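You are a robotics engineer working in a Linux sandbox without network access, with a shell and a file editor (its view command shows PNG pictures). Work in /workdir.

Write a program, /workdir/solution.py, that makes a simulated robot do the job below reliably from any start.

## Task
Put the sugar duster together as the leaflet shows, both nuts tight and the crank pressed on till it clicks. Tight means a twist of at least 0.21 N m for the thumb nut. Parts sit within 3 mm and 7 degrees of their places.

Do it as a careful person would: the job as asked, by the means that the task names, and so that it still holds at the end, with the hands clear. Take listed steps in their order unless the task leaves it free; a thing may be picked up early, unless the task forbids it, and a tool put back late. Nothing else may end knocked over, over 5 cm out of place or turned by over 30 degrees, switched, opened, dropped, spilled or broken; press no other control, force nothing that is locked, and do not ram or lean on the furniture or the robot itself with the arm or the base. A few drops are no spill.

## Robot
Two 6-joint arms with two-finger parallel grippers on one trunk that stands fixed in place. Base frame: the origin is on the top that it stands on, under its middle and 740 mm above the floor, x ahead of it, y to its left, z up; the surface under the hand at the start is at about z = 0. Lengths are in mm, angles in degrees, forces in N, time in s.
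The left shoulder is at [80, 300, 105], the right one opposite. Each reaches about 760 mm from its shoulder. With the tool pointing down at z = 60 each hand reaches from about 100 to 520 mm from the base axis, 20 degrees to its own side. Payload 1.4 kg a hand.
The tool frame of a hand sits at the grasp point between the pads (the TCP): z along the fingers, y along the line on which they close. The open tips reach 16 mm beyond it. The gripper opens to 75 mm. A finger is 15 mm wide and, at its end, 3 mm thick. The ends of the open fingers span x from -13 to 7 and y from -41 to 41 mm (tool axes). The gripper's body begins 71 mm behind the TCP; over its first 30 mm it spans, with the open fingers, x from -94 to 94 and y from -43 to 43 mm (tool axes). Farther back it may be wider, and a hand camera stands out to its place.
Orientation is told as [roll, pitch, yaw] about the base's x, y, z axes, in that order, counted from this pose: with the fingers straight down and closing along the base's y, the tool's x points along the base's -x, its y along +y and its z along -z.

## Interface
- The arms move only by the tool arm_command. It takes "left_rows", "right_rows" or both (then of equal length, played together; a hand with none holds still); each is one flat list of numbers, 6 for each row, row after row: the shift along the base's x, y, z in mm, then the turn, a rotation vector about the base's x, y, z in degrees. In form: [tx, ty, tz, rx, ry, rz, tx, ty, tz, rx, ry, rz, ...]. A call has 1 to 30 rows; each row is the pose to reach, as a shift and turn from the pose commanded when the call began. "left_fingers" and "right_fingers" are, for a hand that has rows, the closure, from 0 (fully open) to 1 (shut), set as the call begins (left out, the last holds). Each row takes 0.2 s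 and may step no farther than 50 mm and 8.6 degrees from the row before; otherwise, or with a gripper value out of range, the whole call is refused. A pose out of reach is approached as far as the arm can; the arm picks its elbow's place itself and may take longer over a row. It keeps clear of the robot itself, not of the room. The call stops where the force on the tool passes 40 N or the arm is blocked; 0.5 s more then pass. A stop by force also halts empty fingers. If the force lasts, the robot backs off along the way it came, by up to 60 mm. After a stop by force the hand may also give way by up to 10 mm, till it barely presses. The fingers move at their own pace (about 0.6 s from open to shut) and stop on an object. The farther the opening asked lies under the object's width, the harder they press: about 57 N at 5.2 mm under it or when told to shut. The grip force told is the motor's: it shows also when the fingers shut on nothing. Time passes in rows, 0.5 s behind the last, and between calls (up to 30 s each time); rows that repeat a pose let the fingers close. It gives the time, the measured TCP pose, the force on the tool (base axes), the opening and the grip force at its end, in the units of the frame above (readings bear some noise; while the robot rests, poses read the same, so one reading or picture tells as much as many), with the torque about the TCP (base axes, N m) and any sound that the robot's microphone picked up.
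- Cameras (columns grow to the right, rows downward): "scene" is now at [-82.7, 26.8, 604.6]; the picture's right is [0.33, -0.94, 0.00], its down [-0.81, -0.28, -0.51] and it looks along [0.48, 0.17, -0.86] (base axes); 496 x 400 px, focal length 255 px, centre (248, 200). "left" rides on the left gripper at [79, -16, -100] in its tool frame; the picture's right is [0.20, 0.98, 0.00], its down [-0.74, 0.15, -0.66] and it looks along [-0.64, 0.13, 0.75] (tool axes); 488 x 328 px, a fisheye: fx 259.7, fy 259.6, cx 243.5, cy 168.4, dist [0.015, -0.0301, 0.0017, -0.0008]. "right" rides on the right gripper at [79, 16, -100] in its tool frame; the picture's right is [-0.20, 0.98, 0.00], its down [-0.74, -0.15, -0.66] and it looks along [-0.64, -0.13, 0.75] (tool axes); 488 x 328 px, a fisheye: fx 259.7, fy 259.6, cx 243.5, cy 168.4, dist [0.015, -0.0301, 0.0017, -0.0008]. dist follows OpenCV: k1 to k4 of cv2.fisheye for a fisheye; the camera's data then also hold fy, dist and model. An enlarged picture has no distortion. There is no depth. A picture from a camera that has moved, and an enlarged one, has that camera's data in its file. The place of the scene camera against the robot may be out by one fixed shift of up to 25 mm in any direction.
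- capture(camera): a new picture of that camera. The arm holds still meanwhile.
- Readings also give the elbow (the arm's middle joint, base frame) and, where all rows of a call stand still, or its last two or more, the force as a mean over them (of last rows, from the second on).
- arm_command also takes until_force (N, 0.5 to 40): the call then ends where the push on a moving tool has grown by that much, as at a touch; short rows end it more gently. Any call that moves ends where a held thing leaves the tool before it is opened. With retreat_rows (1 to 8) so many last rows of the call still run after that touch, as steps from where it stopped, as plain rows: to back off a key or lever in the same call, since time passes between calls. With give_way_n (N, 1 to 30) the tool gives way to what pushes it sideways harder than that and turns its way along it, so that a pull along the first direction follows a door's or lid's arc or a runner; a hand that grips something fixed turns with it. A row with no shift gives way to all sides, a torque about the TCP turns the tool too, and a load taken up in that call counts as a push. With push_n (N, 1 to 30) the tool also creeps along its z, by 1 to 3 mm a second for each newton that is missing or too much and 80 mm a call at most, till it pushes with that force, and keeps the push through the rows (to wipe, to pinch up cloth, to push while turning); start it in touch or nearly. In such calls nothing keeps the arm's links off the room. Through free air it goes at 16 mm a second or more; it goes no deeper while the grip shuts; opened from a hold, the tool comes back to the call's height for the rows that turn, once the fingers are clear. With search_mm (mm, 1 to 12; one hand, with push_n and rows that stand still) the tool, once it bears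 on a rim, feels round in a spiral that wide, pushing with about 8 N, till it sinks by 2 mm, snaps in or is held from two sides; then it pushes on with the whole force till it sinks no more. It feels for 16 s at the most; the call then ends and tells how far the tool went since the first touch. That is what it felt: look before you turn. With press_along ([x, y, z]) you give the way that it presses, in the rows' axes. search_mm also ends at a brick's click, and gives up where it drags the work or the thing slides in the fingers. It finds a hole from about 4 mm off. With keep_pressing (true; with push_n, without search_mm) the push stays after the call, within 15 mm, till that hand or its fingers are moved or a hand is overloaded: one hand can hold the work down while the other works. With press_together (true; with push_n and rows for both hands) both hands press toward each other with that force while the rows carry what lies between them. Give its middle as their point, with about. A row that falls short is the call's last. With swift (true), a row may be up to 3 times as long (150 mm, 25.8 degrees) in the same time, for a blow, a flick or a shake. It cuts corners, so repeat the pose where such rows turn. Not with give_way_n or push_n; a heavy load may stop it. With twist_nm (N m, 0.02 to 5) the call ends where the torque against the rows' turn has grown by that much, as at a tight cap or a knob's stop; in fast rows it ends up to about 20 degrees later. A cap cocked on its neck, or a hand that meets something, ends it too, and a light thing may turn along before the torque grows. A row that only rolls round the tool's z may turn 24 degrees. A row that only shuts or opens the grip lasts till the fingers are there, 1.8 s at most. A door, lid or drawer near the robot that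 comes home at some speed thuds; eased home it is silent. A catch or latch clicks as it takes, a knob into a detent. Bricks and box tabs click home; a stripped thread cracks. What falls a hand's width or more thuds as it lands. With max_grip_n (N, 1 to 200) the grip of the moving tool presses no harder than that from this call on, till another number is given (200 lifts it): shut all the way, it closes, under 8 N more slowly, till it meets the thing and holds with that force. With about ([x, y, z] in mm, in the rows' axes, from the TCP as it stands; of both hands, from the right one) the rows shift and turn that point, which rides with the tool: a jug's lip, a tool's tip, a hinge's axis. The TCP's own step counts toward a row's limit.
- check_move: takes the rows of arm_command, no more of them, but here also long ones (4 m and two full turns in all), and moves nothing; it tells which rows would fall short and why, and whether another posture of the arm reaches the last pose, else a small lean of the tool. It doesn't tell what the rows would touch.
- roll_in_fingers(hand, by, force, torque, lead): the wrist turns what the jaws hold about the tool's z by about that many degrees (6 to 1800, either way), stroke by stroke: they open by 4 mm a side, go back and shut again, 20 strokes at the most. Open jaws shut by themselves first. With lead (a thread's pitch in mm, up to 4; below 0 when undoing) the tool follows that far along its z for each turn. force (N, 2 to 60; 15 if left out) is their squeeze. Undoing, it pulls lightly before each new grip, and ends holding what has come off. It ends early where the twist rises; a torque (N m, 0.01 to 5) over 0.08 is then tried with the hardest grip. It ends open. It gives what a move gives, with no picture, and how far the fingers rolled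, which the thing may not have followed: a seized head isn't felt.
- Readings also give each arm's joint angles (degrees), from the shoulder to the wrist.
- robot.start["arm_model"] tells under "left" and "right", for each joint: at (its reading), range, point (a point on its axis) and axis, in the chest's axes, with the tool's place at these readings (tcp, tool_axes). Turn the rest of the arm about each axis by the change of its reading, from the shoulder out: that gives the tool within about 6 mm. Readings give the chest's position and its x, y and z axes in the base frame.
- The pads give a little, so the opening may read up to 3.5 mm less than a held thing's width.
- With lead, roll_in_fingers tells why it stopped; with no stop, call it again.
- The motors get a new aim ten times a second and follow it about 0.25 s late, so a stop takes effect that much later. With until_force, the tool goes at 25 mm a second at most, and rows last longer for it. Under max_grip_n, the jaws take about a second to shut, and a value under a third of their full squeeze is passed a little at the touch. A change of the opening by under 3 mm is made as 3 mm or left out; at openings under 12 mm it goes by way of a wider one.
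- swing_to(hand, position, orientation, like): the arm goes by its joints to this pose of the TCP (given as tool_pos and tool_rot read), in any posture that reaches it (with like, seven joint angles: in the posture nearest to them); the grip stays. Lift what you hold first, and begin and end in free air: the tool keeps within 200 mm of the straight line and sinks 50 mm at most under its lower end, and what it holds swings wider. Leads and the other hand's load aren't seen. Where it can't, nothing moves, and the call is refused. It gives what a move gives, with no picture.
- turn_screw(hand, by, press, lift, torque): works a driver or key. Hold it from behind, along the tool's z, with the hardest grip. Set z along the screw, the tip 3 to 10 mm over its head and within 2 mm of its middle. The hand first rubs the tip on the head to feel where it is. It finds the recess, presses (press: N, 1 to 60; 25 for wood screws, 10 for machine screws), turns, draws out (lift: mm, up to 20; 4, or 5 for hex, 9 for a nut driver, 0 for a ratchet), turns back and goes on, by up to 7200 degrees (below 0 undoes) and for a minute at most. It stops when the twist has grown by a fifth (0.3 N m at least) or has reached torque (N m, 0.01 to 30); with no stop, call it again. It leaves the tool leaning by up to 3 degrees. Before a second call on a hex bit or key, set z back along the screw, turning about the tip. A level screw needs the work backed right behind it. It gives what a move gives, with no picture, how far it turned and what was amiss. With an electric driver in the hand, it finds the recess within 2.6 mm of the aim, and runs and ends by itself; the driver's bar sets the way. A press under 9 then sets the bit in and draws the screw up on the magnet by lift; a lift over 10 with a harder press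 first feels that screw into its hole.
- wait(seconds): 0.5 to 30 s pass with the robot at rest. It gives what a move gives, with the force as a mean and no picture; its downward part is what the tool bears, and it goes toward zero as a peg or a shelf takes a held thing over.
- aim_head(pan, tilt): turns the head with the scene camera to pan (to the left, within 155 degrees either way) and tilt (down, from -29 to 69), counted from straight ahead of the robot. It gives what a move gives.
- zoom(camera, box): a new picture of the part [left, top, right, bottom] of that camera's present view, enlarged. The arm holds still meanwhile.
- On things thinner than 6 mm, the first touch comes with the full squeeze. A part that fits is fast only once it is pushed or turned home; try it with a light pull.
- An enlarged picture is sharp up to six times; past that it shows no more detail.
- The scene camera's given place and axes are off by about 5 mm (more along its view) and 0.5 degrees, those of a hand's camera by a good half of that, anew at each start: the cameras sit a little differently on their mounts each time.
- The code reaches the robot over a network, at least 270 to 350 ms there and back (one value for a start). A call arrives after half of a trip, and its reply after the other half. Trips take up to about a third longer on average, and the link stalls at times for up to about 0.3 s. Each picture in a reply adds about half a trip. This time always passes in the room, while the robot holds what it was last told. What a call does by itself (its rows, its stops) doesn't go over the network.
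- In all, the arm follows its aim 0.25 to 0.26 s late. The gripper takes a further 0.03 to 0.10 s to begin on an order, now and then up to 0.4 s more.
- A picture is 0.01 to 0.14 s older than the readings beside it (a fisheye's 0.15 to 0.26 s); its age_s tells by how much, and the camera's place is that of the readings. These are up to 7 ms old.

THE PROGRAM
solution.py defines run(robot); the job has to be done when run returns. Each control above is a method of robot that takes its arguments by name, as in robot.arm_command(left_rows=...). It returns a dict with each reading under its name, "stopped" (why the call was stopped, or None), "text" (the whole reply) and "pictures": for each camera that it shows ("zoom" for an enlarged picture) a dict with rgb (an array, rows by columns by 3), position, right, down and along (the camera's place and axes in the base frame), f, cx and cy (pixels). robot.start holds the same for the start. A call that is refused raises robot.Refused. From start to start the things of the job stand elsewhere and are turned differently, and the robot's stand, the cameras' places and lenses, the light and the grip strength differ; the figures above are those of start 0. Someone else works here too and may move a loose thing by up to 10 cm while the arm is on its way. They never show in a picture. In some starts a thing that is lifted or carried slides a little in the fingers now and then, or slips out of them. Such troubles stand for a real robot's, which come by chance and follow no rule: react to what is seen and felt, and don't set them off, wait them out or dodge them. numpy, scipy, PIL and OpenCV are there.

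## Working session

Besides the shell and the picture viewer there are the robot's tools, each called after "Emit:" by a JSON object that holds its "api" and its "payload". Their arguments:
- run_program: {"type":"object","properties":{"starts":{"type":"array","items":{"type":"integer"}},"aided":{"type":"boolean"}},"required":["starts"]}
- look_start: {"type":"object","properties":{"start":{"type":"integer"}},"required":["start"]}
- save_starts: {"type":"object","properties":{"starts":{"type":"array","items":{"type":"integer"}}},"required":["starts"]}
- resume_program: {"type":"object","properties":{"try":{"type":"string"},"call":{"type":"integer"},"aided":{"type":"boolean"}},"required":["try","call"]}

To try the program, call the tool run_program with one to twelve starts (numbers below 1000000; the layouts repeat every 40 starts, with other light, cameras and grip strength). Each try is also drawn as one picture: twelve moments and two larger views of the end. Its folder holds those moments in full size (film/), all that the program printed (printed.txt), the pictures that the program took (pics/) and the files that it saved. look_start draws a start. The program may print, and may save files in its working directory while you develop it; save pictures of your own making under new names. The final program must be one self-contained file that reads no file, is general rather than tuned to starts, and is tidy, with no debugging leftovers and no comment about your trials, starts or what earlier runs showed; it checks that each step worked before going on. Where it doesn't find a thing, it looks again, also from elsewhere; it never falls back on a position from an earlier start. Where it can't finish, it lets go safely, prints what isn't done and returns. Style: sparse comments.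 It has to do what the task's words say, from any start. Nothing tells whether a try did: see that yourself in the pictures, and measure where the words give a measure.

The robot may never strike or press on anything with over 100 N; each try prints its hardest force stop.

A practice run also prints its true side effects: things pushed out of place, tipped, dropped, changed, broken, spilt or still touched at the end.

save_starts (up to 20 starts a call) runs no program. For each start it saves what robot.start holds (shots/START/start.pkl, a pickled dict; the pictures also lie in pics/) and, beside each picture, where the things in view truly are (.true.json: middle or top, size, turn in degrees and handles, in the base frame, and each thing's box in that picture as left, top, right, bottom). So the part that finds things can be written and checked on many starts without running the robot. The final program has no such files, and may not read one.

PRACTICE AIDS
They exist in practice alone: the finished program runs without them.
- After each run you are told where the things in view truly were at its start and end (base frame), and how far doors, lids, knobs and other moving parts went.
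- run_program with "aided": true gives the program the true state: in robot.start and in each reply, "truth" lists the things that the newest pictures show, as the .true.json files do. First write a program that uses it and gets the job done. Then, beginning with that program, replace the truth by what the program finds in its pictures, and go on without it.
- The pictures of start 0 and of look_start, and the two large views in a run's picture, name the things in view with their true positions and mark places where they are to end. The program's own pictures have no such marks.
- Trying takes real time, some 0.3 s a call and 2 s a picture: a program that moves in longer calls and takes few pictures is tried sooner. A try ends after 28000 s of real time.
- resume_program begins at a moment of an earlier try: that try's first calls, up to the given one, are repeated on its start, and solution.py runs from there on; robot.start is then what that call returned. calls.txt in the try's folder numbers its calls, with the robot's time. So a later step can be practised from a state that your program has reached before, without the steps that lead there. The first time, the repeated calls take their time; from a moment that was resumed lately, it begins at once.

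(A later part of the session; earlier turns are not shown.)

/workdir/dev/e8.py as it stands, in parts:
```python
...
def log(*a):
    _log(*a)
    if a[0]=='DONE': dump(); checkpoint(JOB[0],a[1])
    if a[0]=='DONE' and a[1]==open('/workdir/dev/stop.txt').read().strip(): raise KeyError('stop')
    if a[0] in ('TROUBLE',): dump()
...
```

```bash
cd /workdir; cat src/h_bench.py; cat dev/drv.py dev/e8.py dev/lg.sh dev/stat.py
```

```text
# ---------------------------------------------------------------- the bench

FOLDED, PARKED = np.array([0., -30, 105, 10, 90, 0]), np.array([0., -30, 105, -60, 90, 0])
KIT = [RING, PAN, GRID, COLUMN, COLUMN, BRIDGE, NUT, NUT, COLLAR, TUBE, CUP, PADDLE, LID, BUSH, CRANK]
HEAD_AIMS = [(0, 47), (30, 47), (-30, 47), (-38, 68), (0, 68), (38, 68), (52, 47), (-52, 47)]
TRAY_SPOTS = [(40, 0), (-50, 60)]
HIDDEN_SPOTS = [(85, 90), (40, 290), (150, -10), (300, 260), (0, 420), (480, 150), (330, -50), (130, -220)]


def parked(arm):
    return np.abs(arm.q - PARKED).max() < 8


class Bench:
    """What is known of the things on the table, and the ways to look at them."""

    def __init__(self, robot):
        self.robot = robot
        self.arms = [Arm(robot, 'left'), Arm(robot, 'right')]
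        self.calibration, self.head_shift = Calibration(self.arms), np.zeros(3)
        self.trunk = [Thing(POST, pose())] + [Thing(SHOULDER, arm.root) for arm in self.arms]
        self.base, self.room, self.load, self.last, self.tries = None, None, None, None, 0
        self.loose, self.built, self.trays, self.holders, self.views = [], [], {}, [], []

    def furniture(self):
        return [*self.trays.values(), *self.holders, *([self.room] if self.room else [])]

    def things(self):
        return self.trunk + self.furniture() + self.loose + self.built

    def grounded(self, thing):
        """The thing's pose without the error in height and lean that a sighting leaves."""
        ground = {BRIDGE: 12}.get(thing.kind, self.ground_at(thing.T))
        return upright(*thing.T[:2, 3], ground, yaw_of(thing.T)) if abs(thing.T[2, 3] - ground) < 7 else thing.T

    def covers(self, arm=None, but=()):
        near = self.loose + self.built + self.holders + ([self.load.thing] if self.load else [])
        return (arm.fingers() if arm else []) + [t.item() for t in near if t not in but]

    def move_assembly(self, T):
        shift = T @ inv(self.base.T)
        for thing in self.built:
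            thing.T = shift @ thing.T

    def park(self, arm):
        if not parked(arm):
            arm.follow(route(arm, arm.q, FOLDED, self.things())[0] + steps(FOLDED, PARKED), learn=False)
        if arm.adrift:
            arm.anchor()

    def park_idle(self):
        for arm in self.arms:
            if not self.load or arm is not self.load.plan.arm:
                self.park(arm)

    def travel(self, arm, q, **options):
        self.park(self.arms[1 - self.arms.index(arm)])
        if arm.adrift and not self.load:
            self.park(arm)
        load = self.load and apply(self.load.T, self.load.thing.kind.shape.outline(np.array([0, 0, 999]), 12)[0])
        start = FOLDED if parked(arm) else arm.q
        path, gap = route(arm, start, q, self.things(), load)
        if gap < 0:
            raise Trouble('there is no clear way for the arm')
        arm.follow(steps(arm.q, start) + path or [q], hold=3, **options)

    def head_view(self, pan, tilt):
        self.robot.aim_head(pan=float(pan), tilt=float(tilt))
        picture = self.robot.zoom(camera='scene', box=[149, 120, 347, 280])['pictures']['zoom']
        R = axes(picture['right'], picture['down'], picture['along'])
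        return View(picture, pose(self.head_shift + picture['position'], R))

    def vantages(self, arm, point, count):
        """Postures well over the table from which the hand camera has the point in view, lower ones if need be."""
        rng, options = np.random.default_rng(len(self.calibration.sightings) + self.tries), []
        heading = np.degrees(np.arctan2(*(point - arm.root[:3, 3])[1::-1]))
        for width, floor in [(60, 160)] * 2000 + [(120, 130)] * 6000:
            R = tool_axes(heading + rng.uniform(-width, width), rng.uniform(-5, 45)) @ turn(2, rng.uniform(-width, width))
            sight = R @ [rng.uniform(-.45, -.2), rng.uniform(-width, width) / 300, .94] * rng.uniform(240, 420)
            q = arm.joints(pose(point - sight - R @ arm.mount[:3, 3], R), exact=False)
            if arm.leeway(q) < 5 or abs(q[4] - 90) > 55 or abs(q[0]) > 100:
                continue
            upper_arm = np.linspace(arm.root[:3, 3], arm.chain(q)[1][2], 8)
            blocked = norm(np.linspace(point, point - sight, 12)[:, None] - upper_arm, axis=2).min() < 75
            hand = balls(arm, q, 75)
            if (not blocked and hand[:, 2].min() > floor and own_gap(arm, q, 75) > 20
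                    and clearances([hand], self.things(), 40).min() > 39):
                options.append(q)
                if len(options) == count:
                    break
        return options

    def visit(self, arm, options):
        """Goes to the first of the postures that has a clear way, and gives its number."""
        for i, q in enumerate(options[:6]):
            try:
                self.travel(arm, q, opening=75)
                return i
            except Trouble:
                self.park(arm)

    def stand_over(self, arm, point):
        def cost(q):
            return norm(q - arm.q) / 200 + arm.camera(q)[2, 2] + norm(arm.camera(q)[:2, 3] - point[:2]) / 150
        return self.visit(arm, sorted(self.vantages(arm, point, 25), key=cost)) is not None

    def hand_views(self, arm, point, radius):
        return [arm.look(point + corners(radius * .7, radius * .7, 10))] if self.stand_over(arm, point) else []

    def nearest_first(self, point):
        return sorted(self.arms, key=lambda arm: norm(arm.root[:3, 3] - point))

    def calibrate(self, arm):
        """Sights the base from six postures that differ as much as they can."""
        options, seen = self.vantages(arm, self.base.T[:3, 3], 80), []
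        for _ in range(min(len(options), 12)):
            middle = np.mean(options, axis=0)
            options.sort(key=lambda q: -norm(q - seen, axis=1).min() if seen else norm(q - middle))
            choice = self.visit(arm, options)
            if choice is None:
                break
            q = options.pop(choice)
            view = arm.look(apply(self.calibration.base(), corners(125, 75, 14)), .08 if seen else .2)
            if self.calibration.sight(arm, view, arm.fingers()):
                seen.append(q)
            elif self.follow_base():
                self.calibration.base_is_near(self.base.T)
            if len(seen) == 6:
                break
        if len(seen) < 4:
            raise Trouble('the base was not found by the hand camera')

    def head_view_of(self, point):
        x, y, z = point - [-60, 0, 620]
        return self.head_view(np.degrees(np.arctan2(point[1], point[0] + 10)), min(68, np.degrees(np.arctan2(-z, np.hypot(x, y)))))

    def assembly(self, firm=9):
        """The built parts in the base's frame. Only the firm ones have edges; the later ones have much play."""
        return [(t.kind.shape if i < firm else Shape(t.kind.shape.solids), inv(self.base.T) @ t.T)
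                for i, t in enumerate(self.built)]

    def head_on_base(self):
        self.park_idle()
        view, matches = self.head_view_of(self.base.T[:3, 3]), []
        for T in [self.base.T] + likely_places(view, BASE, 0, 4):
            T = upright(*T[:2, 3], 0, yaw_of(self.base.T) + wrap(yaw_of(T) - yaw_of(self.base.T), 180))
            matches.append(Fit(view, self.assembly(), T, spread(8, 8, 1, .15, .15, 3)).best())
        return view, max(matches, key=lambda match: match.share * match.count)

    def follow_base(self):
        """Looks for the base with the head, and tells whether it has been moved."""
        _, best = self.head_on_base()
        shift = logm(inv(self.base.T) @ best.T)
        log('follow base %.2f/%d' % (best.share, best.count), shift)
        if best.share < .6 or norm(shift[:2]) < 10 and abs(shift[5]) < 3:
            return False
        self.move_assembly(upright(*best.T[:2, 3], 0, yaw_of(best.T)))
        return True

    def missing(self):
        kinds = list(KIT)
        for thing in self.loose + self.built[1:] + ([self.load.thing] if self.load else []):
            kinds.remove(thing.kind)
        return kinds

    def take_stock(self, views, arm=None):
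        """Adds the missing parts that the views show."""
        finds = [f for view in views for kind in set(self.missing()) for f in find(view, kind, self.covers(arm))]
        self.views += views
        for f in sorted(finds, key=lambda f: -f.share * min(f.count, 32) - .01 * f.count):
            thing, middle = f.thing, f.thing.T[None, :3, 3] + [0, 0, 6]
            taken = any(norm((t.T - thing.T)[:2, 3]) < 24 for t in self.loose)
            inside = any(t.distance(middle)[0] < 4 for t in self.trunk + self.built + [self.room] if t)
            if f.share > .6 and f.count > 24 and thing.kind in self.missing() and not taken and not inside:
                self.loose.append(thing)
                log('found', thing.kind.name, thing.T[:3, 3], '%.2f/%d' % (f.share, f.count))
                self.furnish(thing)

    def furnish(self, thing):
        """The bridge shows where its tray and the leaflet are, and so do the columns in their holders."""
        if thing.kind is BRIDGE:
            T = facing_away(upright(*thing.T[:2, 3], 0, yaw_of(thing.T) + 90)) @ pose((-118, 0, 0))
            if not self.room or norm(logm(inv(self.room.T) @ T) * [1, 1, 0, 0, 0, 3]) < 15:
                self.room, self.trays[HOPPER_TRAY] = Thing(ROOM, T), Thing(HOPPER_TRAY, T)
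        if thing.kind is COLUMN and len(self.holders) < 2:
            self.holders.append(Thing(HOLDER, upright(*thing.T[:2, 3], 4, yaw_of(thing.T))))
            if len(self.holders) == 2:
                a, b = (t.T[:2, 3] for t in self.holders)
                T = facing_away(upright(*(a + b) / 2, 0, np.degrees(np.arctan2(*(a - b)[::-1])) + 90))
                self.trays[PAN_TRAY] = Thing(PAN_TRAY, T @ pose((-125, 72.5, 0)))

    def see_tray(self, tray, views, doubt, arm=None):
        cov = spread(doubt, doubt, .5, .02, .02, doubt / 3)
        matches = [Fit(view, [(tray.kind.shape, pose())], tray.T, cov, self.covers(arm)).best(.7, 2) for view in views]
        best = max(matches, key=lambda match: match.share * match.count)
        log('  tray %.2f/%d' % (best.share, best.count), logm(inv(tray.T) @ best.T))
        if best.share > .45 and best.count > 30:
            tray.T = upright(*best.T[:2, 3], 0, yaw_of(best.T))

    def ground_at(self, T):
        """The height of what lies under this place: a tray's floor or the table."""
        on_tray = any((np.abs(apply(inv(t.T), T[:3, 3])[:2]) < TRAY_SIZES[kind]).all() for kind, t in self.trays.items())
        return 4 if on_tray else 0

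    def search(self):
        """Looks with the hands at the trays and at the places that the head may not see, till no part is missing."""
        spots = [(self.nearest_first(tray.T[:3, 3])[0], apply(tray.T, [x, y, 0]))
                 for x, y in TRAY_SPOTS for tray in self.trays.values()]
        spots += [(arm, apply(arm.root, [x, y * arm.side, 0])) for x, y in HIDDEN_SPOTS for arm in self.arms]
        for arm, point in spots:
            wanted = {kind in (RING, PAN, GRID, COLUMN, NUT) for kind in self.missing()}
            if (arm.side > 0) in wanted and not (self.room and self.room.distance(point[None])[0] < 60):
                log('search', arm.hand, point)
                self.take_stock(self.hand_views(arm, point, 170), arm)

    def settle(self):
        self.views = []
        for thing in self.loose:
            thing.T = self.grounded(thing)

    def look_again(self, point):
        """Looks for the missing parts near the point first, then everywhere."""
        self.park_idle()
        self.take_stock([self.head_view_of(point)])
        for arm in self.nearest_first(point):
            if self.missing():
                self.take_stock(self.hand_views(arm, point * [1, 1, 0], 150), arm)
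        if self.missing():
            self.park_idle()
            self.take_stock([self.head_view(*aim) for aim in HEAD_AIMS])
            self.search()
        self.settle()

    def survey(self):
        self.park_idle()
        for aside, up in (0, 0), (14, 8), (-14, 14):
            views = [self.head_view(pan + aside, tilt - up) for pan, tilt in HEAD_AIMS]
            finds = [f for view in views for f in find(view, BASE, heights=12) if f.share > .65]
            if finds:
                break
        else:
            raise Trouble('the base was not found')
        T = max(finds, key=lambda f: f.share * f.count).thing.T
        self.base = Thing(BASE, upright(*T[:2, 3], 0, yaw_of(T)))
        self.built, self.head_shift[2] = [self.base], -T[2, 3]
        for view in views:
            view.T = raised(view.T, -T[2, 3])
        self.take_stock(views)
        self.calibration.base_is_near(self.base.T)
        for arm in self.arms:
            self.calibrate(arm)
        shift = pose((self.calibration.base() - self.base.T)[:3, 3])
        log('shift', shift[:3, 3], self.head_shift)
        self.base.T, self.head_shift = self.calibration.base(), self.head_shift + shift[:3, 3]
        for thing in self.loose + self.furniture() + views:
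            thing.T = shift @ thing.T
        for thing, arm in zip(self.trunk[1:], self.arms):
            thing.T = arm.root @ expm(arm.errors[6:12])
        self.trunk[0].T = pose(np.mean([arm.errors[6:9] for arm in self.arms], axis=0))
        self.search()
        for tray in self.trays.values():
            self.see_tray(tray, self.views, 6)
        self.settle()


import pickle,time,traceback
np.set_printoptions(precision=2,suppress=True,linewidth=170)
LF=open('log.txt','w')
def log(*a): print(*a,file=LF,flush=True)
LOG=[]; T0=time.time(); FF=open('fits.pk','wb'); LASTV=[None]; NOW=[0]
_best=Fit.best
def _b(self,*a,**k):
    m=_best(self,*a,**k)
    if TAG[0]:
        f=self; v=f.view; kinds={id(k.shape):n for n,k in globals().items() if isinstance(k,Kind)}; kinds.update({id(s):'F%d'%k for k,s in FINGERS.items()})
        new=LOG[-1:]!=[id(v.rgb)] or LASTV[0] is not v; LOG[:]=[id(v.rgb)]; LASTV[0]=v
        pickle.dump(dict(tag=TAG[0],t=NOW[0],pic=dict(rgb=cv2.imencode('.png',v.rgb)[1] if new else None,f=v.f,cx=v.centre[0]+.5,cy=v.centre[1]+.5),cam=v.T,group=[(kinds.get(id(s)),S) for s,S in f.group],covers=[(kinds.get(id(s)),S) for s,S in f.covers],prior=f.prior,cov=f.cov,T=m.T,share=m.share,count=m.count),FF); FF.flush()
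    return m
Fit.best=_b; TAG=['']
NAMES={'bearing ring':RING,'catch pan':PAN,'wire grid':GRID,'square column':COLUMN,'hopper bridge':BRIDGE,'thumb nut':NUT,'spout collar':COLLAR,'hopper tube':TUBE,'sieve cup':CUP,'stirring paddle':PADDLE,'hopper lid':LID,'shaft bush':BUSH,'crank handle':CRANK,'duster base':BASE}
def true_thing(t):
    k=NAMES[t['name']]; T=upright(*t['centre'][:2],t['foot_top_z'][0],t['yaw'])
    return Thing(k,T@pose((-21,0,0)) if k is CRANK else T)
SENDS=[]; _send=Arm.send
def _s(self,aims,*a,**k):
    q0=self.q; a0=self.aim
    try: _send(self,aims,*a,**k)
    finally:
        odd=[l for l in self.reply['text'].split('\n') if not l.startswith(('left_','right_','time_s','chest','head pan','stops so far')) and 'joints allow' not in l]
        if odd: log('   TEXT',' | '.join(odd)[:200])
        NOW[0]=self.reply['time_s']
        SENDS.append(dict(hand=self.hand,q0=q0,a0=a0,aims=np.array(aims),q=self.q,sag=self.sag.copy(),tag=TAG[0],F=self.force,M=self.torque,t=self.reply['time_s'],opening=self.opening))
Arm.send=_s
def compare(job):
    out=[]
    for t in job.robot.start.get('truth',[]):
        if t['name'] in NAMES:
            k=true_thing(t); c=[x for x in job.loose+job.built if x.kind is k.kind]
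            if c: out.append('%s %s'%(k.kind.name,min([(x.T-k.T)[:3,3] for x in c],key=norm).round()))
    log('vs truth','; '.join(out))
def dump():
    pickle.dump(SENDS,open('sends.pkl','wb'))
def dump_views(job): pickle.dump([(dict(rgb=v.rgb,f=v.f,cx=v.centre[0]+.5,cy=v.centre[1]+.5),v.T) for v in job.views],open('views.pkl','wb'))
import os,io,glob
KINDS={n:k for n,k in list(globals().items()) if isinstance(k,Kind)}
ROBOT=[None]
def _plain(o,memo):
    if id(o) in memo: return ('ref',memo[id(o)])
    if isinstance(o,Kind): return ('K',[n for n,k in KINDS.items() if k is o][0])
    if o is ROBOT[0]: return ('R',)
    if isinstance(o,View): return ('v',None)
    if isinstance(o,(Arm,Thing,Load,Calibration,Grip,Plan,Bench)):
        memo[id(o)]=len(memo); i=memo[id(o)]
        return ('o',type(o).__name__,i,{k:_plain(v,memo) for k,v in o.__dict__.items() if k not in('views',)})
    if isinstance(o,(list,tuple)): return ('l',type(o).__name__,[_plain(v,memo) for v in o])
    if isinstance(o,dict) and 'pictures' not in o and 'rgb' not in o: return ('d',[(_plain(k,memo),_plain(v,memo)) for k,v in o.items()])
    if isinstance(o,dict): return ('v',{k:v for k,v in o.items() if k not in('pictures','rgb','truth')})
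    return ('v',o)
def _rich(p,memo):
    t=p[0]
    if t=='ref': return memo[p[1]]
    if t=='K': return KINDS[p[1]]
    if t=='R': return ROBOT[0]
    if t=='v': return p[1]
    if t=='l': return (list if p[1]=='list' else tuple)(_rich(v,memo) for v in p[2])
    if t=='d': return {_rich(k,memo):_rich(v,memo) for k,v in p[1]}
    o=memo[p[2]]=object.__new__(globals()[p[1]])
    for k,v in p[3].items(): setattr(o,k,_rich(v,memo))
    return o
def now(job): return max(a.reply['time_s'] for a in job.arms)
def checkpoint(job,tag):
    ROBOT[0]=job.robot; r=job.robot.wait(seconds=.5)
    for a in job.arms: a.note(r)
    pickle.dump(_plain(job,{}),open('ck_%.1f.pkl'%r['time_s'],'wb')); log('CHECKPOINT',tag,r['time_s'])
def restore(robot):
    ROBOT[0]=robot; t=robot.start['time_s']
    if t<1: return None
    src=open('/workdir/dev/resume.txt').read().strip()
    f=min(glob.glob('/workdir/runs/%s/ck_*.pkl'%src),key=lambda f:abs(float(f.split('ck_')[1][:-4])-t))
    log('RESTORED',f,t); job=_rich(pickle.load(open(f,'rb')),{}); job.views=[]
    for a in job.arms: a.note(robot.start); a.adrift=getattr(a,'adrift',True)
    return job
_log=log; SEEN={}
def log(*a):
    _log(*a)
    if a[0]=='DONE': dump(); checkpoint(JOB[0],a[1])
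    if a[0]=='DONE' and a[1]==open('/workdir/dev/stop.txt').read().strip(): raise KeyError('stop')
    if a[0] in ('TROUBLE',): dump()
JOB=[None]; TAG[0]=''; _fit=Job.fit
def _f(self,step): TAG[0]=step.kind.name; _fit(self,step)
Job.fit=_f
class Spy:
    def __init__(s,r): s.r=r
    def __getattr__(s,n): return getattr(s.r,n)
    def zoom(s,**k):
        out=s.r.zoom(**k); job=JOB[0]
        for t in out.get('truth',[]):
            c=np.array(t['centre'] if 'centre' in t else [0,0,0]); old=SEEN.setdefault(t['name'],[])
            held=job.load and NAMES.get(t['name']) is job.load.thing.kind
            if not held and all(norm(c-o)>3 for o in old):
                if old: _log('   TRUTH',t['name'],c,t.get('yaw'),{k:v for k,v in t.items() if k in('tilt','lean','up','lies')})
                old.append(c)
        return out
def run(robot):
    robot=Spy(robot); job=JOB[0]=restore(robot)
    try:
        if not job:
            job=JOB[0]=Job(robot); job.survey(); compare(job); checkpoint(job,'survey')
        TAG[0]='end'; job.done=len(job.built)-1; job.clicked=getattr(job,'clicked',False); job.assemble(); print('all done'); job.leave()
    except Trouble as e: print(TAG[0],repr(e)); log(traceback.format_exc()); job.leave()
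    except Exception as e: print(TAG[0],repr(e)); log(traceback.format_exc())
    dump(); print('cpu %.0f'%time.process_time(),'mem',__import__('resource').getrusage(0).ru_maxrss//1024)
#!/bin/bash
# lg.sh RUN [from-pattern] : short log
f=/workdir/runs/$1/log.txt
grep -v "nudge\|  spot\|  tray\|  load\|^found\|  assembly\|TEXT stops so far: [0-9]*, the hardest at [0-9]* N$\|^CHECK" $f | cut -c1-${W:-150} | awk -v p="${2:-.}" '$0~p{on=1} on'
import sys,glob,re,collections
rows=collections.defaultdict(list)
for d in sorted(sum([glob.glob('/workdir/runs/%s_*'%r) for r in sys.argv[1:]],[])):
    cur=None; s=d.split('start')[1]
    for l in open(d+'/log.txt'):
        m=re.match(r'([a-z ]+) (left|right) cost ([\d.]+) tilt (\d+)',l)
        if m: cur=dict(s=s,hand=m[2][0],tilt=m[4],g=0,p=0); rows[m[1]].append(cur)
        elif cur and l.startswith('  over gate'): cur['g']+=1
        elif cur and l.startswith('  pushed'): cur['p']+=1
for k,v in rows.items(): print(k,' '.join('%s:%s%s/%d%s'%(c['s'],c['hand'],c['tilt'],c['g'],'p%d'%c['p'] if c['p'] else '') for c in v))
```

```bash
cd /workdir; cat src/a_math.py src/e_find.py; python3 dev/stat.py 040; cat dev/fr.py dev/sends.py; nproc
```

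```text
"""Assembles the sugar duster in the order of its leaflet. Lengths are in mm, angles in degrees."""
import itertools
from contextlib import suppress
from dataclasses import dataclass, field

import cv2
import numpy as np
from scipy.spatial import ConvexHull
from scipy.spatial.transform import Rotation

inv, norm = np.linalg.inv, np.linalg.norm


class Trouble(Exception):
    """A step did not work out."""


# ---------------------------------------------------------------- poses

def turn(axis, angle):
    c, s = np.cos(np.radians(angle)), np.sin(np.radians(angle))
    i, j = (axis + 1) % 3, (axis + 2) % 3
    R = np.eye(3)
    R[i, i], R[i, j], R[j, i], R[j, j] = c, -s, s, c
    return R


def pose(p=(0, 0, 0), R=np.eye(3)):
    T = np.eye(4)
    T[:3, :3], T[:3, 3] = R, p
    return T


def upright(x, y, z, yaw=0):
    return pose((x, y, z), turn(2, yaw))


def raised(T, height):
    return pose((0, 0, height)) @ T


def spun(T, angle):
    return T @ upright(0, 0, 0, angle)


def facing_away(T):
    return T if T[:2, 0] @ T[:2, 3] > 0 else spun(T, 180)


def apply(T, P):
    return np.asarray(P, float) @ T[:3, :3].T + T[:3, 3]


def expm(x):
    return pose(x[:3], cv2.Rodrigues(np.radians(x[3:], dtype=float))[0])


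def logm(T):
    return np.r_[T[:3, 3], Rotation.from_matrix(T[:3, :3]).as_rotvec(degrees=True)]


def yaw_of(T):
    return np.degrees(np.arctan2(T[1, 0] - T[0, 1], T[0, 0] + T[1, 1]))


def lean_of(T):
    return np.degrees(np.arccos(np.clip(T[2, 2], -1, 1)))


def wrap(angle, period=360):
    return (angle + period / 2) % period - period / 2


def spread(*sigmas):
    return np.diag(np.square(sigmas, dtype=float))


def axes(right, down, along):
    U, _, V = np.linalg.svd(np.array([right, down, along]).T)
    return U @ V


# ---------------------------------------------------------------- finding parts

@dataclass(eq=False)
class Find:
    thing: Thing
    view: View
    share: float
    count: int


def paint_share(view, kind, R, places):
    shares = [view.lookup(view.painted(colour), view.pixels(P @ R.T + places[:, None]), False).mean(1)
              for colour, P in kind.paint]
    return np.min(shares, axis=0)


def likely_places(view, kind, z, count):
    """Upright poses at which the part's edges and colours agree best with the picture."""
    step = 5 if kind.radius > 60 else 2.5
    yaws = np.arange(0, kind.symmetry, min(20, 700 / kind.radius)) if kind.symmetry else [0]
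    u = np.mgrid[0:view.size[0]:step, 0:view.size[1]:step].reshape(2, -1).T
    places = view.ground(u, z + kind.height / 2) - [0, 0, kind.height / 2]
    cells = (u * 3 // view.size) @ [1, 3]
    near = (norm(places[:, :2], axis=1) < 950) & (places[:, 0] > -80)
    closeness = np.maximum(1 - view.edge_maps() / (1.6 * step), 0)
    closeness -= np.array([cv2.blur(layer, (41, 41)) for layer in closeness])
    rated = []
    for yaw in yaws:
        R, chosen = turn(2, yaw), np.flatnonzero(near)
        chosen = chosen[paint_share(view, kind, R, places[chosen]) > .55]
        for cell in np.unique(cells[chosen]):
            here = places[chosen[cells[chosen] == cell]]
            T = pose(here.mean(0), R)
            P, D = kind.shape.seen(apply(inv(T), view.T[:3, 3]), 3)
            some = np.linspace(0, len(P) - 1, 56).astype(int)
            P, D = P[some] @ R.T, D[some] @ R.T
            score = view.lookup(closeness, view.pixels(P + here[:, None]), 0, view.directions(P + T[:3, 3], D)).mean(1)
            rated += [(score[i], upright(*here[i], yaw)) for i in np.argsort(-score)[:60] if score[i] > .2]
    best = []
    for _, T in sorted(rated, key=lambda entry: -entry[0]):
        if len(best) < count and all(norm((T - other)[:2, 3]) > 16 for other in best):
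            best.append(T)
    return best


def find(view, kind, covers=(), heights=.5):
    """The parts of this kind that stand upright in the view."""
    finds, levels = [], {BASE: [0], BRIDGE: [12, 2.5], COLUMN: [4]}.get(kind, [2.5])
    group = [(kind.shape, pose())] + [(HOLDER.shape, pose())] * (kind is COLUMN)
    for T in [T for z in levels for T in likely_places(view, kind, z, 5 if kind in (NUT, COLUMN) else 3)]:
        doubt = 2 + kind.radius / 20
        cov = spread(doubt, doubt, heights, .15, .15, min(12, 450 / kind.radius) if kind.symmetry else .01)
        match = Fit(view, group, T, cov, covers).best(.8, 2)
        if match.share > .45 and paint_share(view, kind, match.T[:3, :3], match.T[None, :3, 3])[0] > .55:
            finds.append(Find(Thing(kind, match.T), view, match.share, match.count))
    return finds


bearing ring 1:l8/1 11:l15/1 12:r15/1 15:r22/1 16:l15/1 17:r15/1 18:l24/1 19:l24/1 4:l15/1 5:r8/1 7:l15/1 9:l0/1
catch pan 1:l15/1 11:l15/1 12:r22/1 15:r15/1 16:l15/1 17:r22/1 18:l15/1 19:l15/1 4:l15/1 5:r8/0 5:r15/1 7:l15/1 9:l15/1
wire grid 1:l15/1 11:l15/1 12:l27/1 15:r22/1 16:l15/1 17:l31/1 18:l15/1 19:l15/1 4:l15/1 5:r27/1 7:l15/1 9:l15/1
column 1:l22/2p3 1:l22/1 11:l22/1 11:l22/1 12:r35/3p8 12:l31/1p5 15:r27/1p5 15:l31/1p2 16:l22/1p1 16:l27/1 17:l39/1 17:r48/2p3 18:l22/1 18:l22/1p6 19:l22/1 19:l22/1p3 4:l35/1 4:l22/6p18 4:r15/1 5:r31/1 5:l22/1 7:l22/1 7:l22/1 9:l22/1p3 9:l22/1p2
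bridge 1:r43/4p13 11:r39/5p15 12:r43/1p4 15:r43/1p5 16:r43/1p2 17:r43/1 18:r46/1p5 19:r43/1p4 19:l15/0 4:r43/2p3 5:r46/1p1 7:l43/1p3 9:r43/3p6
thumb nut 1:l22/2p6 1:l15/1 11:l15/1 11:l15/3p9 15:r22/1 15:r22/1 16:l15/1 16:l15/1 17:r15/1 17:r22/1 4:r31/1 4:l22/1 5:r15/1 5:r15/1 7:l22/1p3 7:l15/1 9:l15/1 9:l22/1
spout collar 1:r31/1 11:l15/1p1 15:r15/1 16:l15/1 17:r24/1 4:r15/1 5:r31/1 7:l15/1 9:l15/1
hopper tube 1:l22/1 11:l31/1 15:r22/1 16:l22/1 17:r22/1 4:r15/1 5:r43/1 7:l27/1 9:l35/1
sieve cup 1:l39/1p5 11:l43/1p4 15:r35/3p9 16:l31/1p1 17:r31/1p4 4:l48/1p3 5:r31/1p4 7:l31/1p4 9:l31/1p2
paddle 1:l39/1p1 11:l35/1 15:r43/1 16:l35/1 17:r35/1 4:r35/1 9:l35/1
lid 1:l35/2 11:l31/2p1 15:r35/2 16:l31/2 17:r35/2 4:r31/2 9:l31/2
bush 1:r43/3p4 11:l35/2 15:r35/2 16:l48/0 16:l48/2 17:r35/6p13 4:r31/7p18 4:r48/3p3 9:l39/2p3
crank 1:r43/1 11:l39/1 15:r35/1 16:l39/1p1 17:r31/1 4:r35/1p1 9:l35/1p2
import pickle,glob,sys,numpy as np
sys.path.insert(0,'/workdir/dev'); import lib
from lib import *
np.set_printoptions(precision=2,suppress=True,linewidth=200)
class R: start={'pictures':{'left':0,'right':0}}
Arm.note=lambda s,r: setattr(s,'q',np.zeros(6))
A={h:Arm(R,h) for h in('left','right')}
def torques(arm,q):
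    T,P,hinges=arm.chain(q)
    centres=np.r_[(P[:4]+P[1:5])/2,[P[4],P[4]+70*T[:3,2]]]; masses=np.array([0,1,1,.4,.4,.7])
    levers=np.array([masses[j:]@(centres[j:]-P[j]) for j in range(6)])
    return 9.81e-3*(levers[:,0]*hinges[:,1]-levers[:,1]*hinges[:,0])
D=[]
for d in sorted(glob.glob('/workdir/runs/040_*')+glob.glob('/workdir/runs/034_*')):
    try: S=pickle.load(open(d+'/sends.pkl','rb'))
    except Exception: continue
    for s in S:
        a=np.vstack([s['a0'],s['aims']]); 
        hold=0
        while hold+2<=len(a) and np.allclose(a[-1-hold],a[-2-hold]): hold+=1
        D.append(dict(run=d[-11:].split('/')[-1],hand=s['hand'],q=s['q'],q0=s['q0'],lag=a[-1]-s['q'],aims=a,hold=hold,tau=torques(A[s['hand']],s['q']),tag=s['tag'],t=s['t'],opening=s['opening'],sag=s['sag'],F=s['F']))
pickle.dump(D,open('/tmp/fr.pkl','wb')); print(len(D))
import pickle,sys,numpy as np
np.set_printoptions(precision=2,suppress=True,linewidth=200,formatter={'float':lambda x:'%5.2f'%x})
S=pickle.load(open('/workdir/runs/%s/sends.pkl'%sys.argv[1],'rb')); t0,t1=float(sys.argv[2]),float(sys.argv[3])
first=True
for s in S:
    if t0<=s['t']<=t1:
        if first: print('q',s['q']); first=False
        print('%.0f n%2d'%(s['t'],len(s['aims'])),'dq',s['q']-s['q0'],'aim-q',s['aims'][-1]-s['q'],'sag',s['sag'][1:5],'F',s['F'])
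2
```

```bash
cd /workdir; sed -n 1,126p src/b_shape.py
```

```text
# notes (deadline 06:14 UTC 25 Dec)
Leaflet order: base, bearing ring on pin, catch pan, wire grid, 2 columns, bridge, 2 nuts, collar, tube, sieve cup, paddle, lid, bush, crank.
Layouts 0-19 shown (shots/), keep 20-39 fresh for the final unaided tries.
Base: plate 124.7x74.65 half, top edge z13.4 (14), sockets at +-98, outer half 13.85, inner 8.3, top 44; pin r4.
dev/v0.py = edge fitter, dev/geo.py = geometry fit. Starts of one run_program call run in parallel (2 cores).
# ---------------------------------------------------------------- shapes

class Cylinder:
    def __init__(self, r, z0, z1, at=(0, 0)):
        self.r, self.z0, self.z1, self.at = r, z0, z1, np.array(at)

    def span(self, P, D):
        Q = P[:, :2] - self.at
        a, b = (D[:, :2] ** 2).sum(1) + 1e-12, (Q * D[:, :2]).sum(1)
        w = np.sqrt(np.maximum(b * b - a * ((Q * Q).sum(1) - self.r ** 2), 0))
        t = (np.array([self.z0, self.z1]) - P[:, 2:]) / (D[:, 2:] + 1e-12)
        return np.maximum((-b - w) / a, t.min(1)), np.minimum((-b + w) / a, t.max(1))

    def distance(self, P):
        side = np.hypot(P[:, 0] - self.at[0], P[:, 1] - self.at[1]) - self.r
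        end = np.maximum(self.z0 - P[:, 2], P[:, 2] - self.z1)
        return np.where((side > 0) & (end > 0), np.hypot(side, end), np.maximum(side, end))


class Hull:
    def __init__(self, corners):
        planes = np.unique(ConvexHull(corners).equations.round(6), axis=0)
        self.normals, self.offsets = planes[:, :3], planes[:, 3]

    def span(self, P, D):
        rate = D @ self.normals.T + 1e-12
        t = -(P @ self.normals.T + self.offsets) / rate
        return np.where(rate < 0, t, -1e9).max(1), np.where(rate > 0, t, 1e9).min(1)

    def distance(self, P):
        return (P @ self.normals.T + self.offsets).max(1)


def corners(hx, hy, z, at=(0, 0), yaw=0):
    return (np.array([[-hx, -hy, z], [hx, -hy, z], [hx, hy, z], [-hx, hy, z]]) + [*at, 0]) @ turn(2, yaw).T


def square(half, z):
    ends = corners(half, half, z)
    return np.linspace(ends, np.roll(ends, 1, 0), 16, endpoint=False).reshape(-1, 3)


def block(hx, hy, z0, z1, at=(0, 0), yaw=0):
    return Hull(np.r_[corners(hx, hy, z0, at, yaw), corners(hx, hy, z1, at, yaw)])


class Shape:
    """Solids that block sight and motion, and the edges that show in a picture."""

    def __init__(self, solids=()):
        self.solids, self.lines, self.circles, self.cones = list(solids), [], [], []

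    def solid(self, body, hole=None):
        self.solids.append((body, hole))
        return self

    def tube(self, r, z0, z1, bore=0, at=(0, 0)):
        return self.solid(Cylinder(r, z0, z1, at), Cylinder(bore, z0 - 99, z1 + 99, at) if bore else None)

    def lathe(self, *profile, at=(0, 0), smooth=False):
        """Edges of a turned face, given as (radius, height) pairs; it has a contour where it rises."""
        self.circles += [(*at, z, r, 0) for r, z in (profile[::len(profile) - 1] if smooth else profile)]
        self.cones += [(*at, *a, *b) for a, b in zip(profile, profile[1:]) if b[1] - a[1] > 2]
        return self

    def wire(self, r, z, half):
        self.circles += [(0, 0, z, r, half), (0, 0, z, r, -half)]
        return self

    def loop(self, points):
        self.lines += zip(points, np.roll(points, 1, 0))
        return self

    def box(self, hx, hy, z0, z1, at=(0, 0), yaw=0, bore=0):
        low, high = corners(hx, hy, z0, at, yaw), corners(hx, hy, z1, at, yaw)
        self.lines += zip(low, high)
        if bore:
            self.loop(corners(bore, bore, z1, at, yaw))
        hole = block(bore, bore, z0 - 99, z1 + 99, at, yaw) if bore else None
        return self.loop(high).solid(Hull(np.r_[low, high]), hole)

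    def outline(self, eye, step):
        """Points along the edges as seen from the eye, and the edges' directions there."""
        lines, P, D = list(self.lines), [np.zeros((0, 3))], [np.zeros((0, 3))]
        for x, y, r0, z0, r1, z1 in self.cones:
            level = r0 + (r1 - r0) * (eye[2] - z0) / (z1 - z0)
            half = np.arccos(np.clip(level / (np.hypot(eye[0] - x, eye[1] - y) + 1e-9), -1, 1))
            for a in np.arctan2(eye[1] - y, eye[0] - x) + np.array([-half, half]):
                lines.append([np.array([x + r * np.cos(a), y + r * np.sin(a), z]) for r, z in ((r0, z0), (r1, z1))])
        for a, b in lines:
            n = max(2, int(norm(b - a) / step))
            P.append(a + (b - a) * (np.arange(n)[:, None] + .5) / n)
            D.append(np.tile((b - a) / norm(b - a), (n, 1)))
        for x, y, z, r, half in self.circles:
            t = np.linspace(0, 2 * np.pi, max(8, int(2 * np.pi * r / step)), endpoint=False)
            P.append(np.c_[x + r * np.cos(t), y + r * np.sin(t), z + 0 * t])
            D.append(np.c_[-np.sin(t), np.cos(t), 0 * t])
            if half:
                sideways = np.cross(D[-1], eye - P[-1])
                P[-1] += np.sign(half) * max(abs(half), .27 * step) * sideways / norm(sideways, axis=1)[:, None]
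        return np.vstack(P), np.vstack(D)

    def hides(self, eye, P):
        reach = norm(eye - P, axis=1)
        D = (eye - P) / reach[:, None]
        hidden = np.zeros(len(P), bool)
        for body, hole in self.solids:
            a, b = body.span(P, D)
            a, b = np.maximum(a, 0), np.minimum(b, reach)
            depth = b - a
            if hole:
                c, d = hole.span(P, D)
                depth -= np.maximum(0, np.minimum(b, d) - np.maximum(a, c))
            hidden |= depth > .4
        return hidden

    def seen(self, eye, step):
        P, D = self.outline(eye, step)
        shown = ~self.hides(eye, P)
        return P[shown], D[shown]

    def distance(self, P):
        return np.min([np.maximum(body.distance(P), -hole.distance(P)) if hole else body.distance(P)
                       for body, hole in self.solids], axis=0)
```

```bash
cd /workdir; for d in runs/040_*; do echo $d $(grep -h cpu $d/printed.txt) calls $(wc -l < $d/calls.txt) pics $(ls $d/pics/*.png | wc -l) end $(tail -1 $d/calls.txt | cut -c1-40) $(stat -c %y $d/log.txt | cut -c12-19); done; grep CHECK runs/040_start11/log.txt | tr '\n' ' '; head -5 runs/040_start11/calls.txt | cut -c1-250; cat dev/off.py dev/strip.py
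```

```text
runs/040_start1 cpu 140 mem 247 calls 1184 pics 188 end 1184 2377.8 s arm_command 18:54:23
runs/040_start11 cpu 139 mem 247 calls 828 pics 171 end 828 1850.8 s arm_command 18:24:22
runs/040_start12 cpu 190 mem 455 calls 598 pics 193 end 598 1395.5 s arm_command 17:52:55
runs/040_start15 cpu 154 mem 317 calls 1464 pics 176 end 1464 2698.7 s arm_command 19:25:13
runs/040_start16 cpu 141 mem 247 calls 842 pics 207 end 842 1853.9 s arm_command 18:30:38
runs/040_start17 cpu 139 mem 317 calls 854 pics 197 end 854 1874.1 s arm_command 18:36:20
runs/040_start18 cpu 152 mem 371 calls 487 pics 163 end 487 1132.7 s arm_command 17:42:53
runs/040_start19 cpu 164 mem 388 calls 441 pics 153 end 441 1019.5 s arm_command 17:40:49
runs/040_start4 cpu 158 mem 247 calls 1073 pics 224 end 1073 2301.4 s arm_command 18:58:28
runs/040_start5 cpu 161 mem 477 calls 865 pics 243 end 865 2106.9 s arm_command 18:21:25
runs/040_start7 cpu 149 mem 389 calls 828 pics 215 end 828 1946.3 s arm_command 18:17:22
runs/040_start9 cpu 131 mem 249 calls 840 pics 192 end 840 1787.6 s arm_command 18:24:59
CHECKPOINT survey 172.7 CHECKPOINT uncover 184.9 CHECKPOINT bearing ring 247.8 CHECKPOINT catch pan 298.2 CHECKPOINT wire grid 351.4 CHECKPOINT column 397.8 CHECKPOINT column 452.9 CHECKPOINT bridge 638.9 CHECKPOINT thumb nut 976.6 CHECKPOINT thumb nut 1385.8 CHECKPOINT spout collar 1451.9 CHECKPOINT hopper tube 1500.1 CHECKPOINT sieve cup 1572.6 CHECKPOINT paddle 1638.1 CHECKPOINT lid 1705.1 CHECKPOINT bush 1761.3 CHECKPOINT crank 1818.2 1 6.5 s arm_command
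2 13.4 s arm_command
3 15.0 s aim_head
4 15.3 s zoom
5 17.3 s aim_head
import sys,os,glob,pickle,time
os.makedirs('/tmp/off',exist_ok=True); os.chdir('/tmp/off')
exec(compile(open('/workdir/dev/lib.py').read(),'lib','exec')); exec(compile(open('/workdir/dev/drv.py').read(),'drv','exec'))
def log(*a): print(*a)
def state(run,k=0):
    fs=sorted(glob.glob('/workdir/runs/%s/ck_*.pkl'%run),key=lambda f:float(f.split('ck_')[1][:-4]))
    job=_rich(pickle.load(open(fs[k],'rb')),{}); job.views=[]; return job
def tilt_of(G): return np.degrees(np.arcsin(np.clip(-G[2,0],-1,1)))
def told(p): return p and '%s t%.0f o%.0f c%.1f'%(p.arm.hand[0],tilt_of(p.tool),p.opening,p.cost)
def why(job,thing,Ts,arm,opening,heights):
    kind=thing.kind; others=[t for t in job.things() if t is not thing]; grip=kind.grips[0]; out=[]
    for tilt in sorted(TILTS):
        best=(-99,'far')
        for T in Ts:
          for az in grip.azimuths:
            G=grip.tool(az,tilt); qs=[arm.joints(raised(T@G,h)) for h in heights]
            if min(arm.leeway(q) for q in qs)>3:
                g=clearances([np.vstack([balls(arm,q,opening) for q in qs]+[balls(arm,qs[0],grip.width)])],others)[0]
                best=max(best,(g.min(),(['table']+[t.kind.name for t in others])[g.argmin()]))
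        if best[1]!='far': out.append('%d:%.1f %s'%(tilt,*best))
    print(kind.name,arm.hand,'; '.join(out))
import json
from PIL import Image
def pic(path):
    d=json.load(open(path.replace('.png','.json'))); d['rgb']=np.array(Image.open(path).convert('RGB')); return d
def head(job,path):
    p=pic(path); return View(p,pose(job.head_shift+p['position'],axes(p['right'],p['down'],p['along'])))
def scatter(panels,out='/workdir/m1.png',cols=3,S=360):
    ims=[]
    for x,y,c,label in panels:
        im=np.full((S,S,3),255,np.uint8); x,y=np.array(x,float),np.array(y,float); c=np.zeros(len(x)) if c is None else (np.array(c,float)-min(c))/(np.ptp(c)+1e-9)
        for a,b,k in zip(x,y,c): cv2.circle(im,(int(20+(S-30)*(a-x.min())/np.ptp(x)),int(S-25-(S-45)*(b-y.min())/np.ptp(y))),2,(int(255*k),0,int(255*(1-k))),-1)
        cv2.putText(im,'%s x %.1f..%.1f y %.1f..%.1f'%(label,x.min(),x.max(),y.min(),y.max()),(2,12),0,.36,(0,0,0),1); cv2.rectangle(im,(0,0),(S-1,S-1),(0,0,0)); ims.append(im)
    while len(ims)%cols: ims.append(ims[0]*0)
    Image.fromarray(np.vstack([np.hstack(ims[i:i+cols]) for i in range(0,len(ims),cols)])).save(out)
# builds the self-contained solution.py from src, without the log lines
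import ast,glob,sys
src=''.join(open(f).read() for f in sorted(glob.glob('/workdir/src/[a-z]_*.py')))
lines=src.split('\n'); drop=set()
for node in ast.walk(ast.parse(src)):
    for name in ('body','orelse','finalbody'):
        body=getattr(node,name,None)
        if isinstance(body,list):
            logs=[s for s in body if isinstance(s,ast.Expr) and isinstance(s.value,ast.Call) and getattr(s.value.func,'id','')=='log']
            if logs and len(logs)==len(body): print('EMPTY BLOCK at',logs[0].lineno, lines[logs[0].lineno-1])
            for s in logs: drop|=set(range(s.lineno-1,s.end_lineno))
out='\n'.join(l for i,l in enumerate(lines) if i not in drop).rstrip('\n')+'\n'
assert 'log(' not in out.replace('np.log(','')
compile(out,'solution.py','exec')
open(sys.argv[1] if len(sys.argv)>1 else '/workdir/solution.py','w').write(out); print(len(out.split('\n')),'lines')
```

```bash
cd /workdir; for d in runs/040_*; do echo $d $(grep -h "^tighten" $d/log.txt | awk '{printf "%s t%.0f %s..%s | ",$2,$3,$4,$5}') strokes $(grep -c "  stroke" $d/log.txt) small $(grep -c "^  a " $d/log.txt); done; grep "CHECK" runs/040_start15/log.txt | tr '\n' ' '; grep -A12 "^tighten" runs/040_start15/log.txt | grep -v nudge | cut -c1-140 | head -30
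```

```text
runs/040_start1 right t39 132..6 | left t46 36..-96 | strokes 35 small 329
runs/040_start11 left t31 66..-78 | left t15 60..-72 | strokes 32 small 33
runs/040_start12 strokes 0 small 0
runs/040_start15 right t35 54..-78 | right t27 24..-72 | strokes 41 small 638
runs/040_start16 left t35 54..-84 | left t22 54..-78 | strokes 33 small 12
runs/040_start17 right t22 36..-84 | right t43 48..-84 | strokes 35 small 14
runs/040_start18 strokes 0 small 0
runs/040_start19 strokes 0 small 0
runs/040_start4 right t39 54..-72 | left t39 60..-78 | strokes 34 small 22
runs/040_start5 right t35 48..-90 | right t31 48..-84 | strokes 33 small 25
runs/040_start7 left t39 48..-84 | left t22 42..-78 | strokes 35 small 35
runs/040_start9 left t22 54..-78 | left t35 48..-84 | strokes 34 small 16
CHECKPOINT survey 213.9 CHECKPOINT uncover 275.8 CHECKPOINT bearing ring 343.3 CHECKPOINT catch pan 386.1 CHECKPOINT wire grid 447.1 CHECKPOINT column 511.9 CHECKPOINT column 583.3 CHECKPOINT bridge 666.0 CHECKPOINT thumb nut 1317.9 CHECKPOINT thumb nut 2185.6 CHECKPOINT spout collar 2252.8 CHECKPOINT hopper tube 2308.1 CHECKPOINT sieve cup 2420.0 CHECKPOINT paddle 2479.5 CHECKPOINT lid 2546.5 CHECKPOINT bush 2604.7 CHECKPOINT crank 2658.0 tighten right 35.0 54 -78
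  spot thumb nut 0.82/320 [-0.27  1.49 -0.11 -0.21  0.09  0.  ]
  stroke 0 [-1.12  1.14 -3.3   0.45  0.07 -0.76] [0.1  0.07 0.09] 25.9 732.5
  stroke 1 [-1.47 -0.44  2.46 -0.16  0.25  0.14] [ 0.14 -0.09  0.1 ] 26.7 746.4
  stroke 2 [-2.13 -1.47  3.32 -0.21 -0.24 -0.13] [ 0.09 -0.04  0.08] 26.9 761.8
  stroke 3 [-1.89 -0.49  3.59 -0.32 -0.18 -0.13] [ 0.1  -0.01  0.08] 26.1 776.5
  stroke 4 [-2.23 -0.21  2.88  0.03  0.    0.19] [ 0.12 -0.05  0.09] 26.7 791.1
  spot thumb nut 0.87/367 [ 0.35 -0.42  0.16 -0.13  0.13 -0.  ]
  stroke 5 [-1.31 -0.52  2.16 -0.06  0.02 -0.3 ] [ 0.12 -0.03  0.1 ] 26.8 808.7
  stroke 6 [-1.82 -0.66  3.12 -0.16 -0.19 -0.4 ] [ 0.09 -0.02  0.1 ] 26.0 822.5
  stroke 7 [-1.55  0.18  2.56 -0.   -0.31 -0.24] [ 0.12 -0.01  0.1 ] 26.7 837.1
  stroke 8 [-1.35 -0.6   2.67 -0.1  -0.03 -0.05] [ 0.11 -0.03  0.04] 26.8 851.7
  stroke 9 [-1.15 -0.8   2.72 -0.26  0.12 -0.16] [ 0.11 -0.03  0.1 ] 26.0 867.9
--
tighten right 26.999999999999996 24 -72
  spot thumb nut 0.91/315 [ 0.72  2.32 -0.46 -0.06  0.11 -0.  ]
  stroke 0 [-3.07  2.88 -4.98  0.8   0.89 -0.93] [-0.07  0.11  0.1 ] 26.1 1389.0
   TEXT stopped in row 4 (right hand): the torque grew by the amount asked; the commanded pose is now the measured one
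  a 15 [ 0.28 -0.14  2.98 -0.03 -0.29 -1.91] [0.05 0.35 0.06] 26.9 1398.7
  a 12 [ 0.02 -0.02  1.72 -0.13 -0.42 -1.79] [0.05 0.38 0.04] 26.9 1400.2
  a 9 [ 0.41 -0.17  1.82 -0.04 -0.29 -1.77] [0.02 0.26 0.08] 26.9 1401.6
  a 6 [ 0.58 -0.07  2.4  -0.14 -0.12 -1.54] [0.03 0.29 0.08] 26.9 1403.0
  a 3 [ 0.36 -0.76  2.33  0.07 -0.1  -1.54] [0.05 0.34 0.08] 26.9 1404.5
  a -0 [ 0.26 -0.33  2.35 -0.14 -0.17 -2.03] [0.01 0.15 0.08] 26.9 1405.9
  a -3 [ 0.08 -0.56  2.24 -0.15  0.07 -1.89] [0.01 0.32 0.07] 26.9 1407.4
  a -6 [-0.08 -0.37  1.25 -0.37 -0.09 -1.88] [0.05 0.26 0.09] 26.9 1408.8
  a -9 [-0.29 -0.62  0.59 -0.26 -0.06 -1.62] [0.06 0.44 0.07] 26.9 1410.3
```

```bash
cd /workdir; for s in 15 1; do python3 - <<E
import re
cur=[];out=[]
for l in open('runs/040_start$s/log.txt'):
    if l.startswith('  a '):
        m=re.findall(r'\[([^\]]*)\]',l); cur.append(float(m[1].split()[2]))
    if l.startswith('  stroke'):
        m=re.findall(r'\[([^\]]*)\]',l)
        out.append('%s:%s z%s'%(l.split()[1],'n%d max%.2f med%.2f'%(len(cur),max(cur),sorted(cur)[len(cur)//2]) if cur else '-',m[0].split()[2])); cur=[]
print(' | '.join(out))
E
done
```

```text
0:- z-3.3 | 1:- z2.46 | 2:- z3.32 | 3:- z3.59 | 4:- z2.88 | 5:- z2.16 | 6:- z3.12 | 7:- z2.56 | 8:- z2.67 | 9:- z2.72 | 10:- z2.26 | 11:n33 max0.18 med0.13 z2.12 | 12:n42 max0.31 med0.18 z2.23 | 13:n44 max0.26 med0.13 z2.43 | 14:n44 max0.24 med0.14 z2.23 | 15:n44 max0.17 med0.11 z-1.22 | 16:n41 max0.32 med0.23 z1.44 | 17:n3 max0.44 med0.26 z0.51 | 0:- z-4.98 | 1:n30 max0.13 med0.09 z3.6 | 2:n30 max0.14 med0.10 z2.86 | 3:n31 max0.15 med0.08 z2.3 | 4:n31 max0.13 med0.09 z2.83 | 5:- z-1.63 | 6:n31 max0.13 med0.09 z3.02 | 7:n31 max0.14 med0.10 z1.97 | 8:n31 max0.13 med0.10 z3.04 | 9:n32 max0.15 med0.09 z1.75 | 10:- z-0.92 | 11:n31 max0.14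 med0.10 z1.98 | 12:- z2.12 | 13:- z2.77 | 14:n7 max0.16 med0.12 z2.49 | 15:- z-1.82 | 16:n31 max0.12 med0.08 z0.48 | 17:- z0.9 | 18:- z1.05 | 19:n30 max0.13 med0.09 z0.13 | 20:- z-3.32 | 21:n31 max0.18 med0.11 z-1.02 | 22:n10 max0.44 med0.29 z-0.73
0:- z-1.24 | 1:- z2.48 | 2:- z1.75 | 3:- z1.13 | 4:- z1.57 | 5:- z1.17 | 6:- z2.55 | 7:- z1.62 | 8:- z1.05 | 9:- z1.57 | 10:- z1.67 | 11:- z1.65 | 12:- z1.4 | 13:- z2.2 | 14:- z1.78 | 15:- z1.29 | 16:n5 max0.38 med0.23 z0.42 | 17:n1 max0.47 med0.47 z1.33 | 0:- z-3.14 | 1:n41 max0.14 med0.11 z1.61 | 2:- z2.02 | 3:n29 max0.17 med0.10 z1.62 | 4:n30 max0.15 med0.11 z1.74 | 5:- z-1.63 | 6:n38 max0.15 med0.11 z1.29 | 7:n30 max0.14 med0.10 z1.71 | 8:- z1.1 | 9:n41 max0.16 med0.11 z0.7 | 10:- z-1.79 | 11:n31 max0.14 med0.10 z2.03 | 12:n35 max0.15 med0.10 z1.56 | 13:n42 max0.14 med0.11 z1.38 | 14:- z1.66 | 15:- z-3.52 | 16:n6 max0.48 med0.35 z2.11
```

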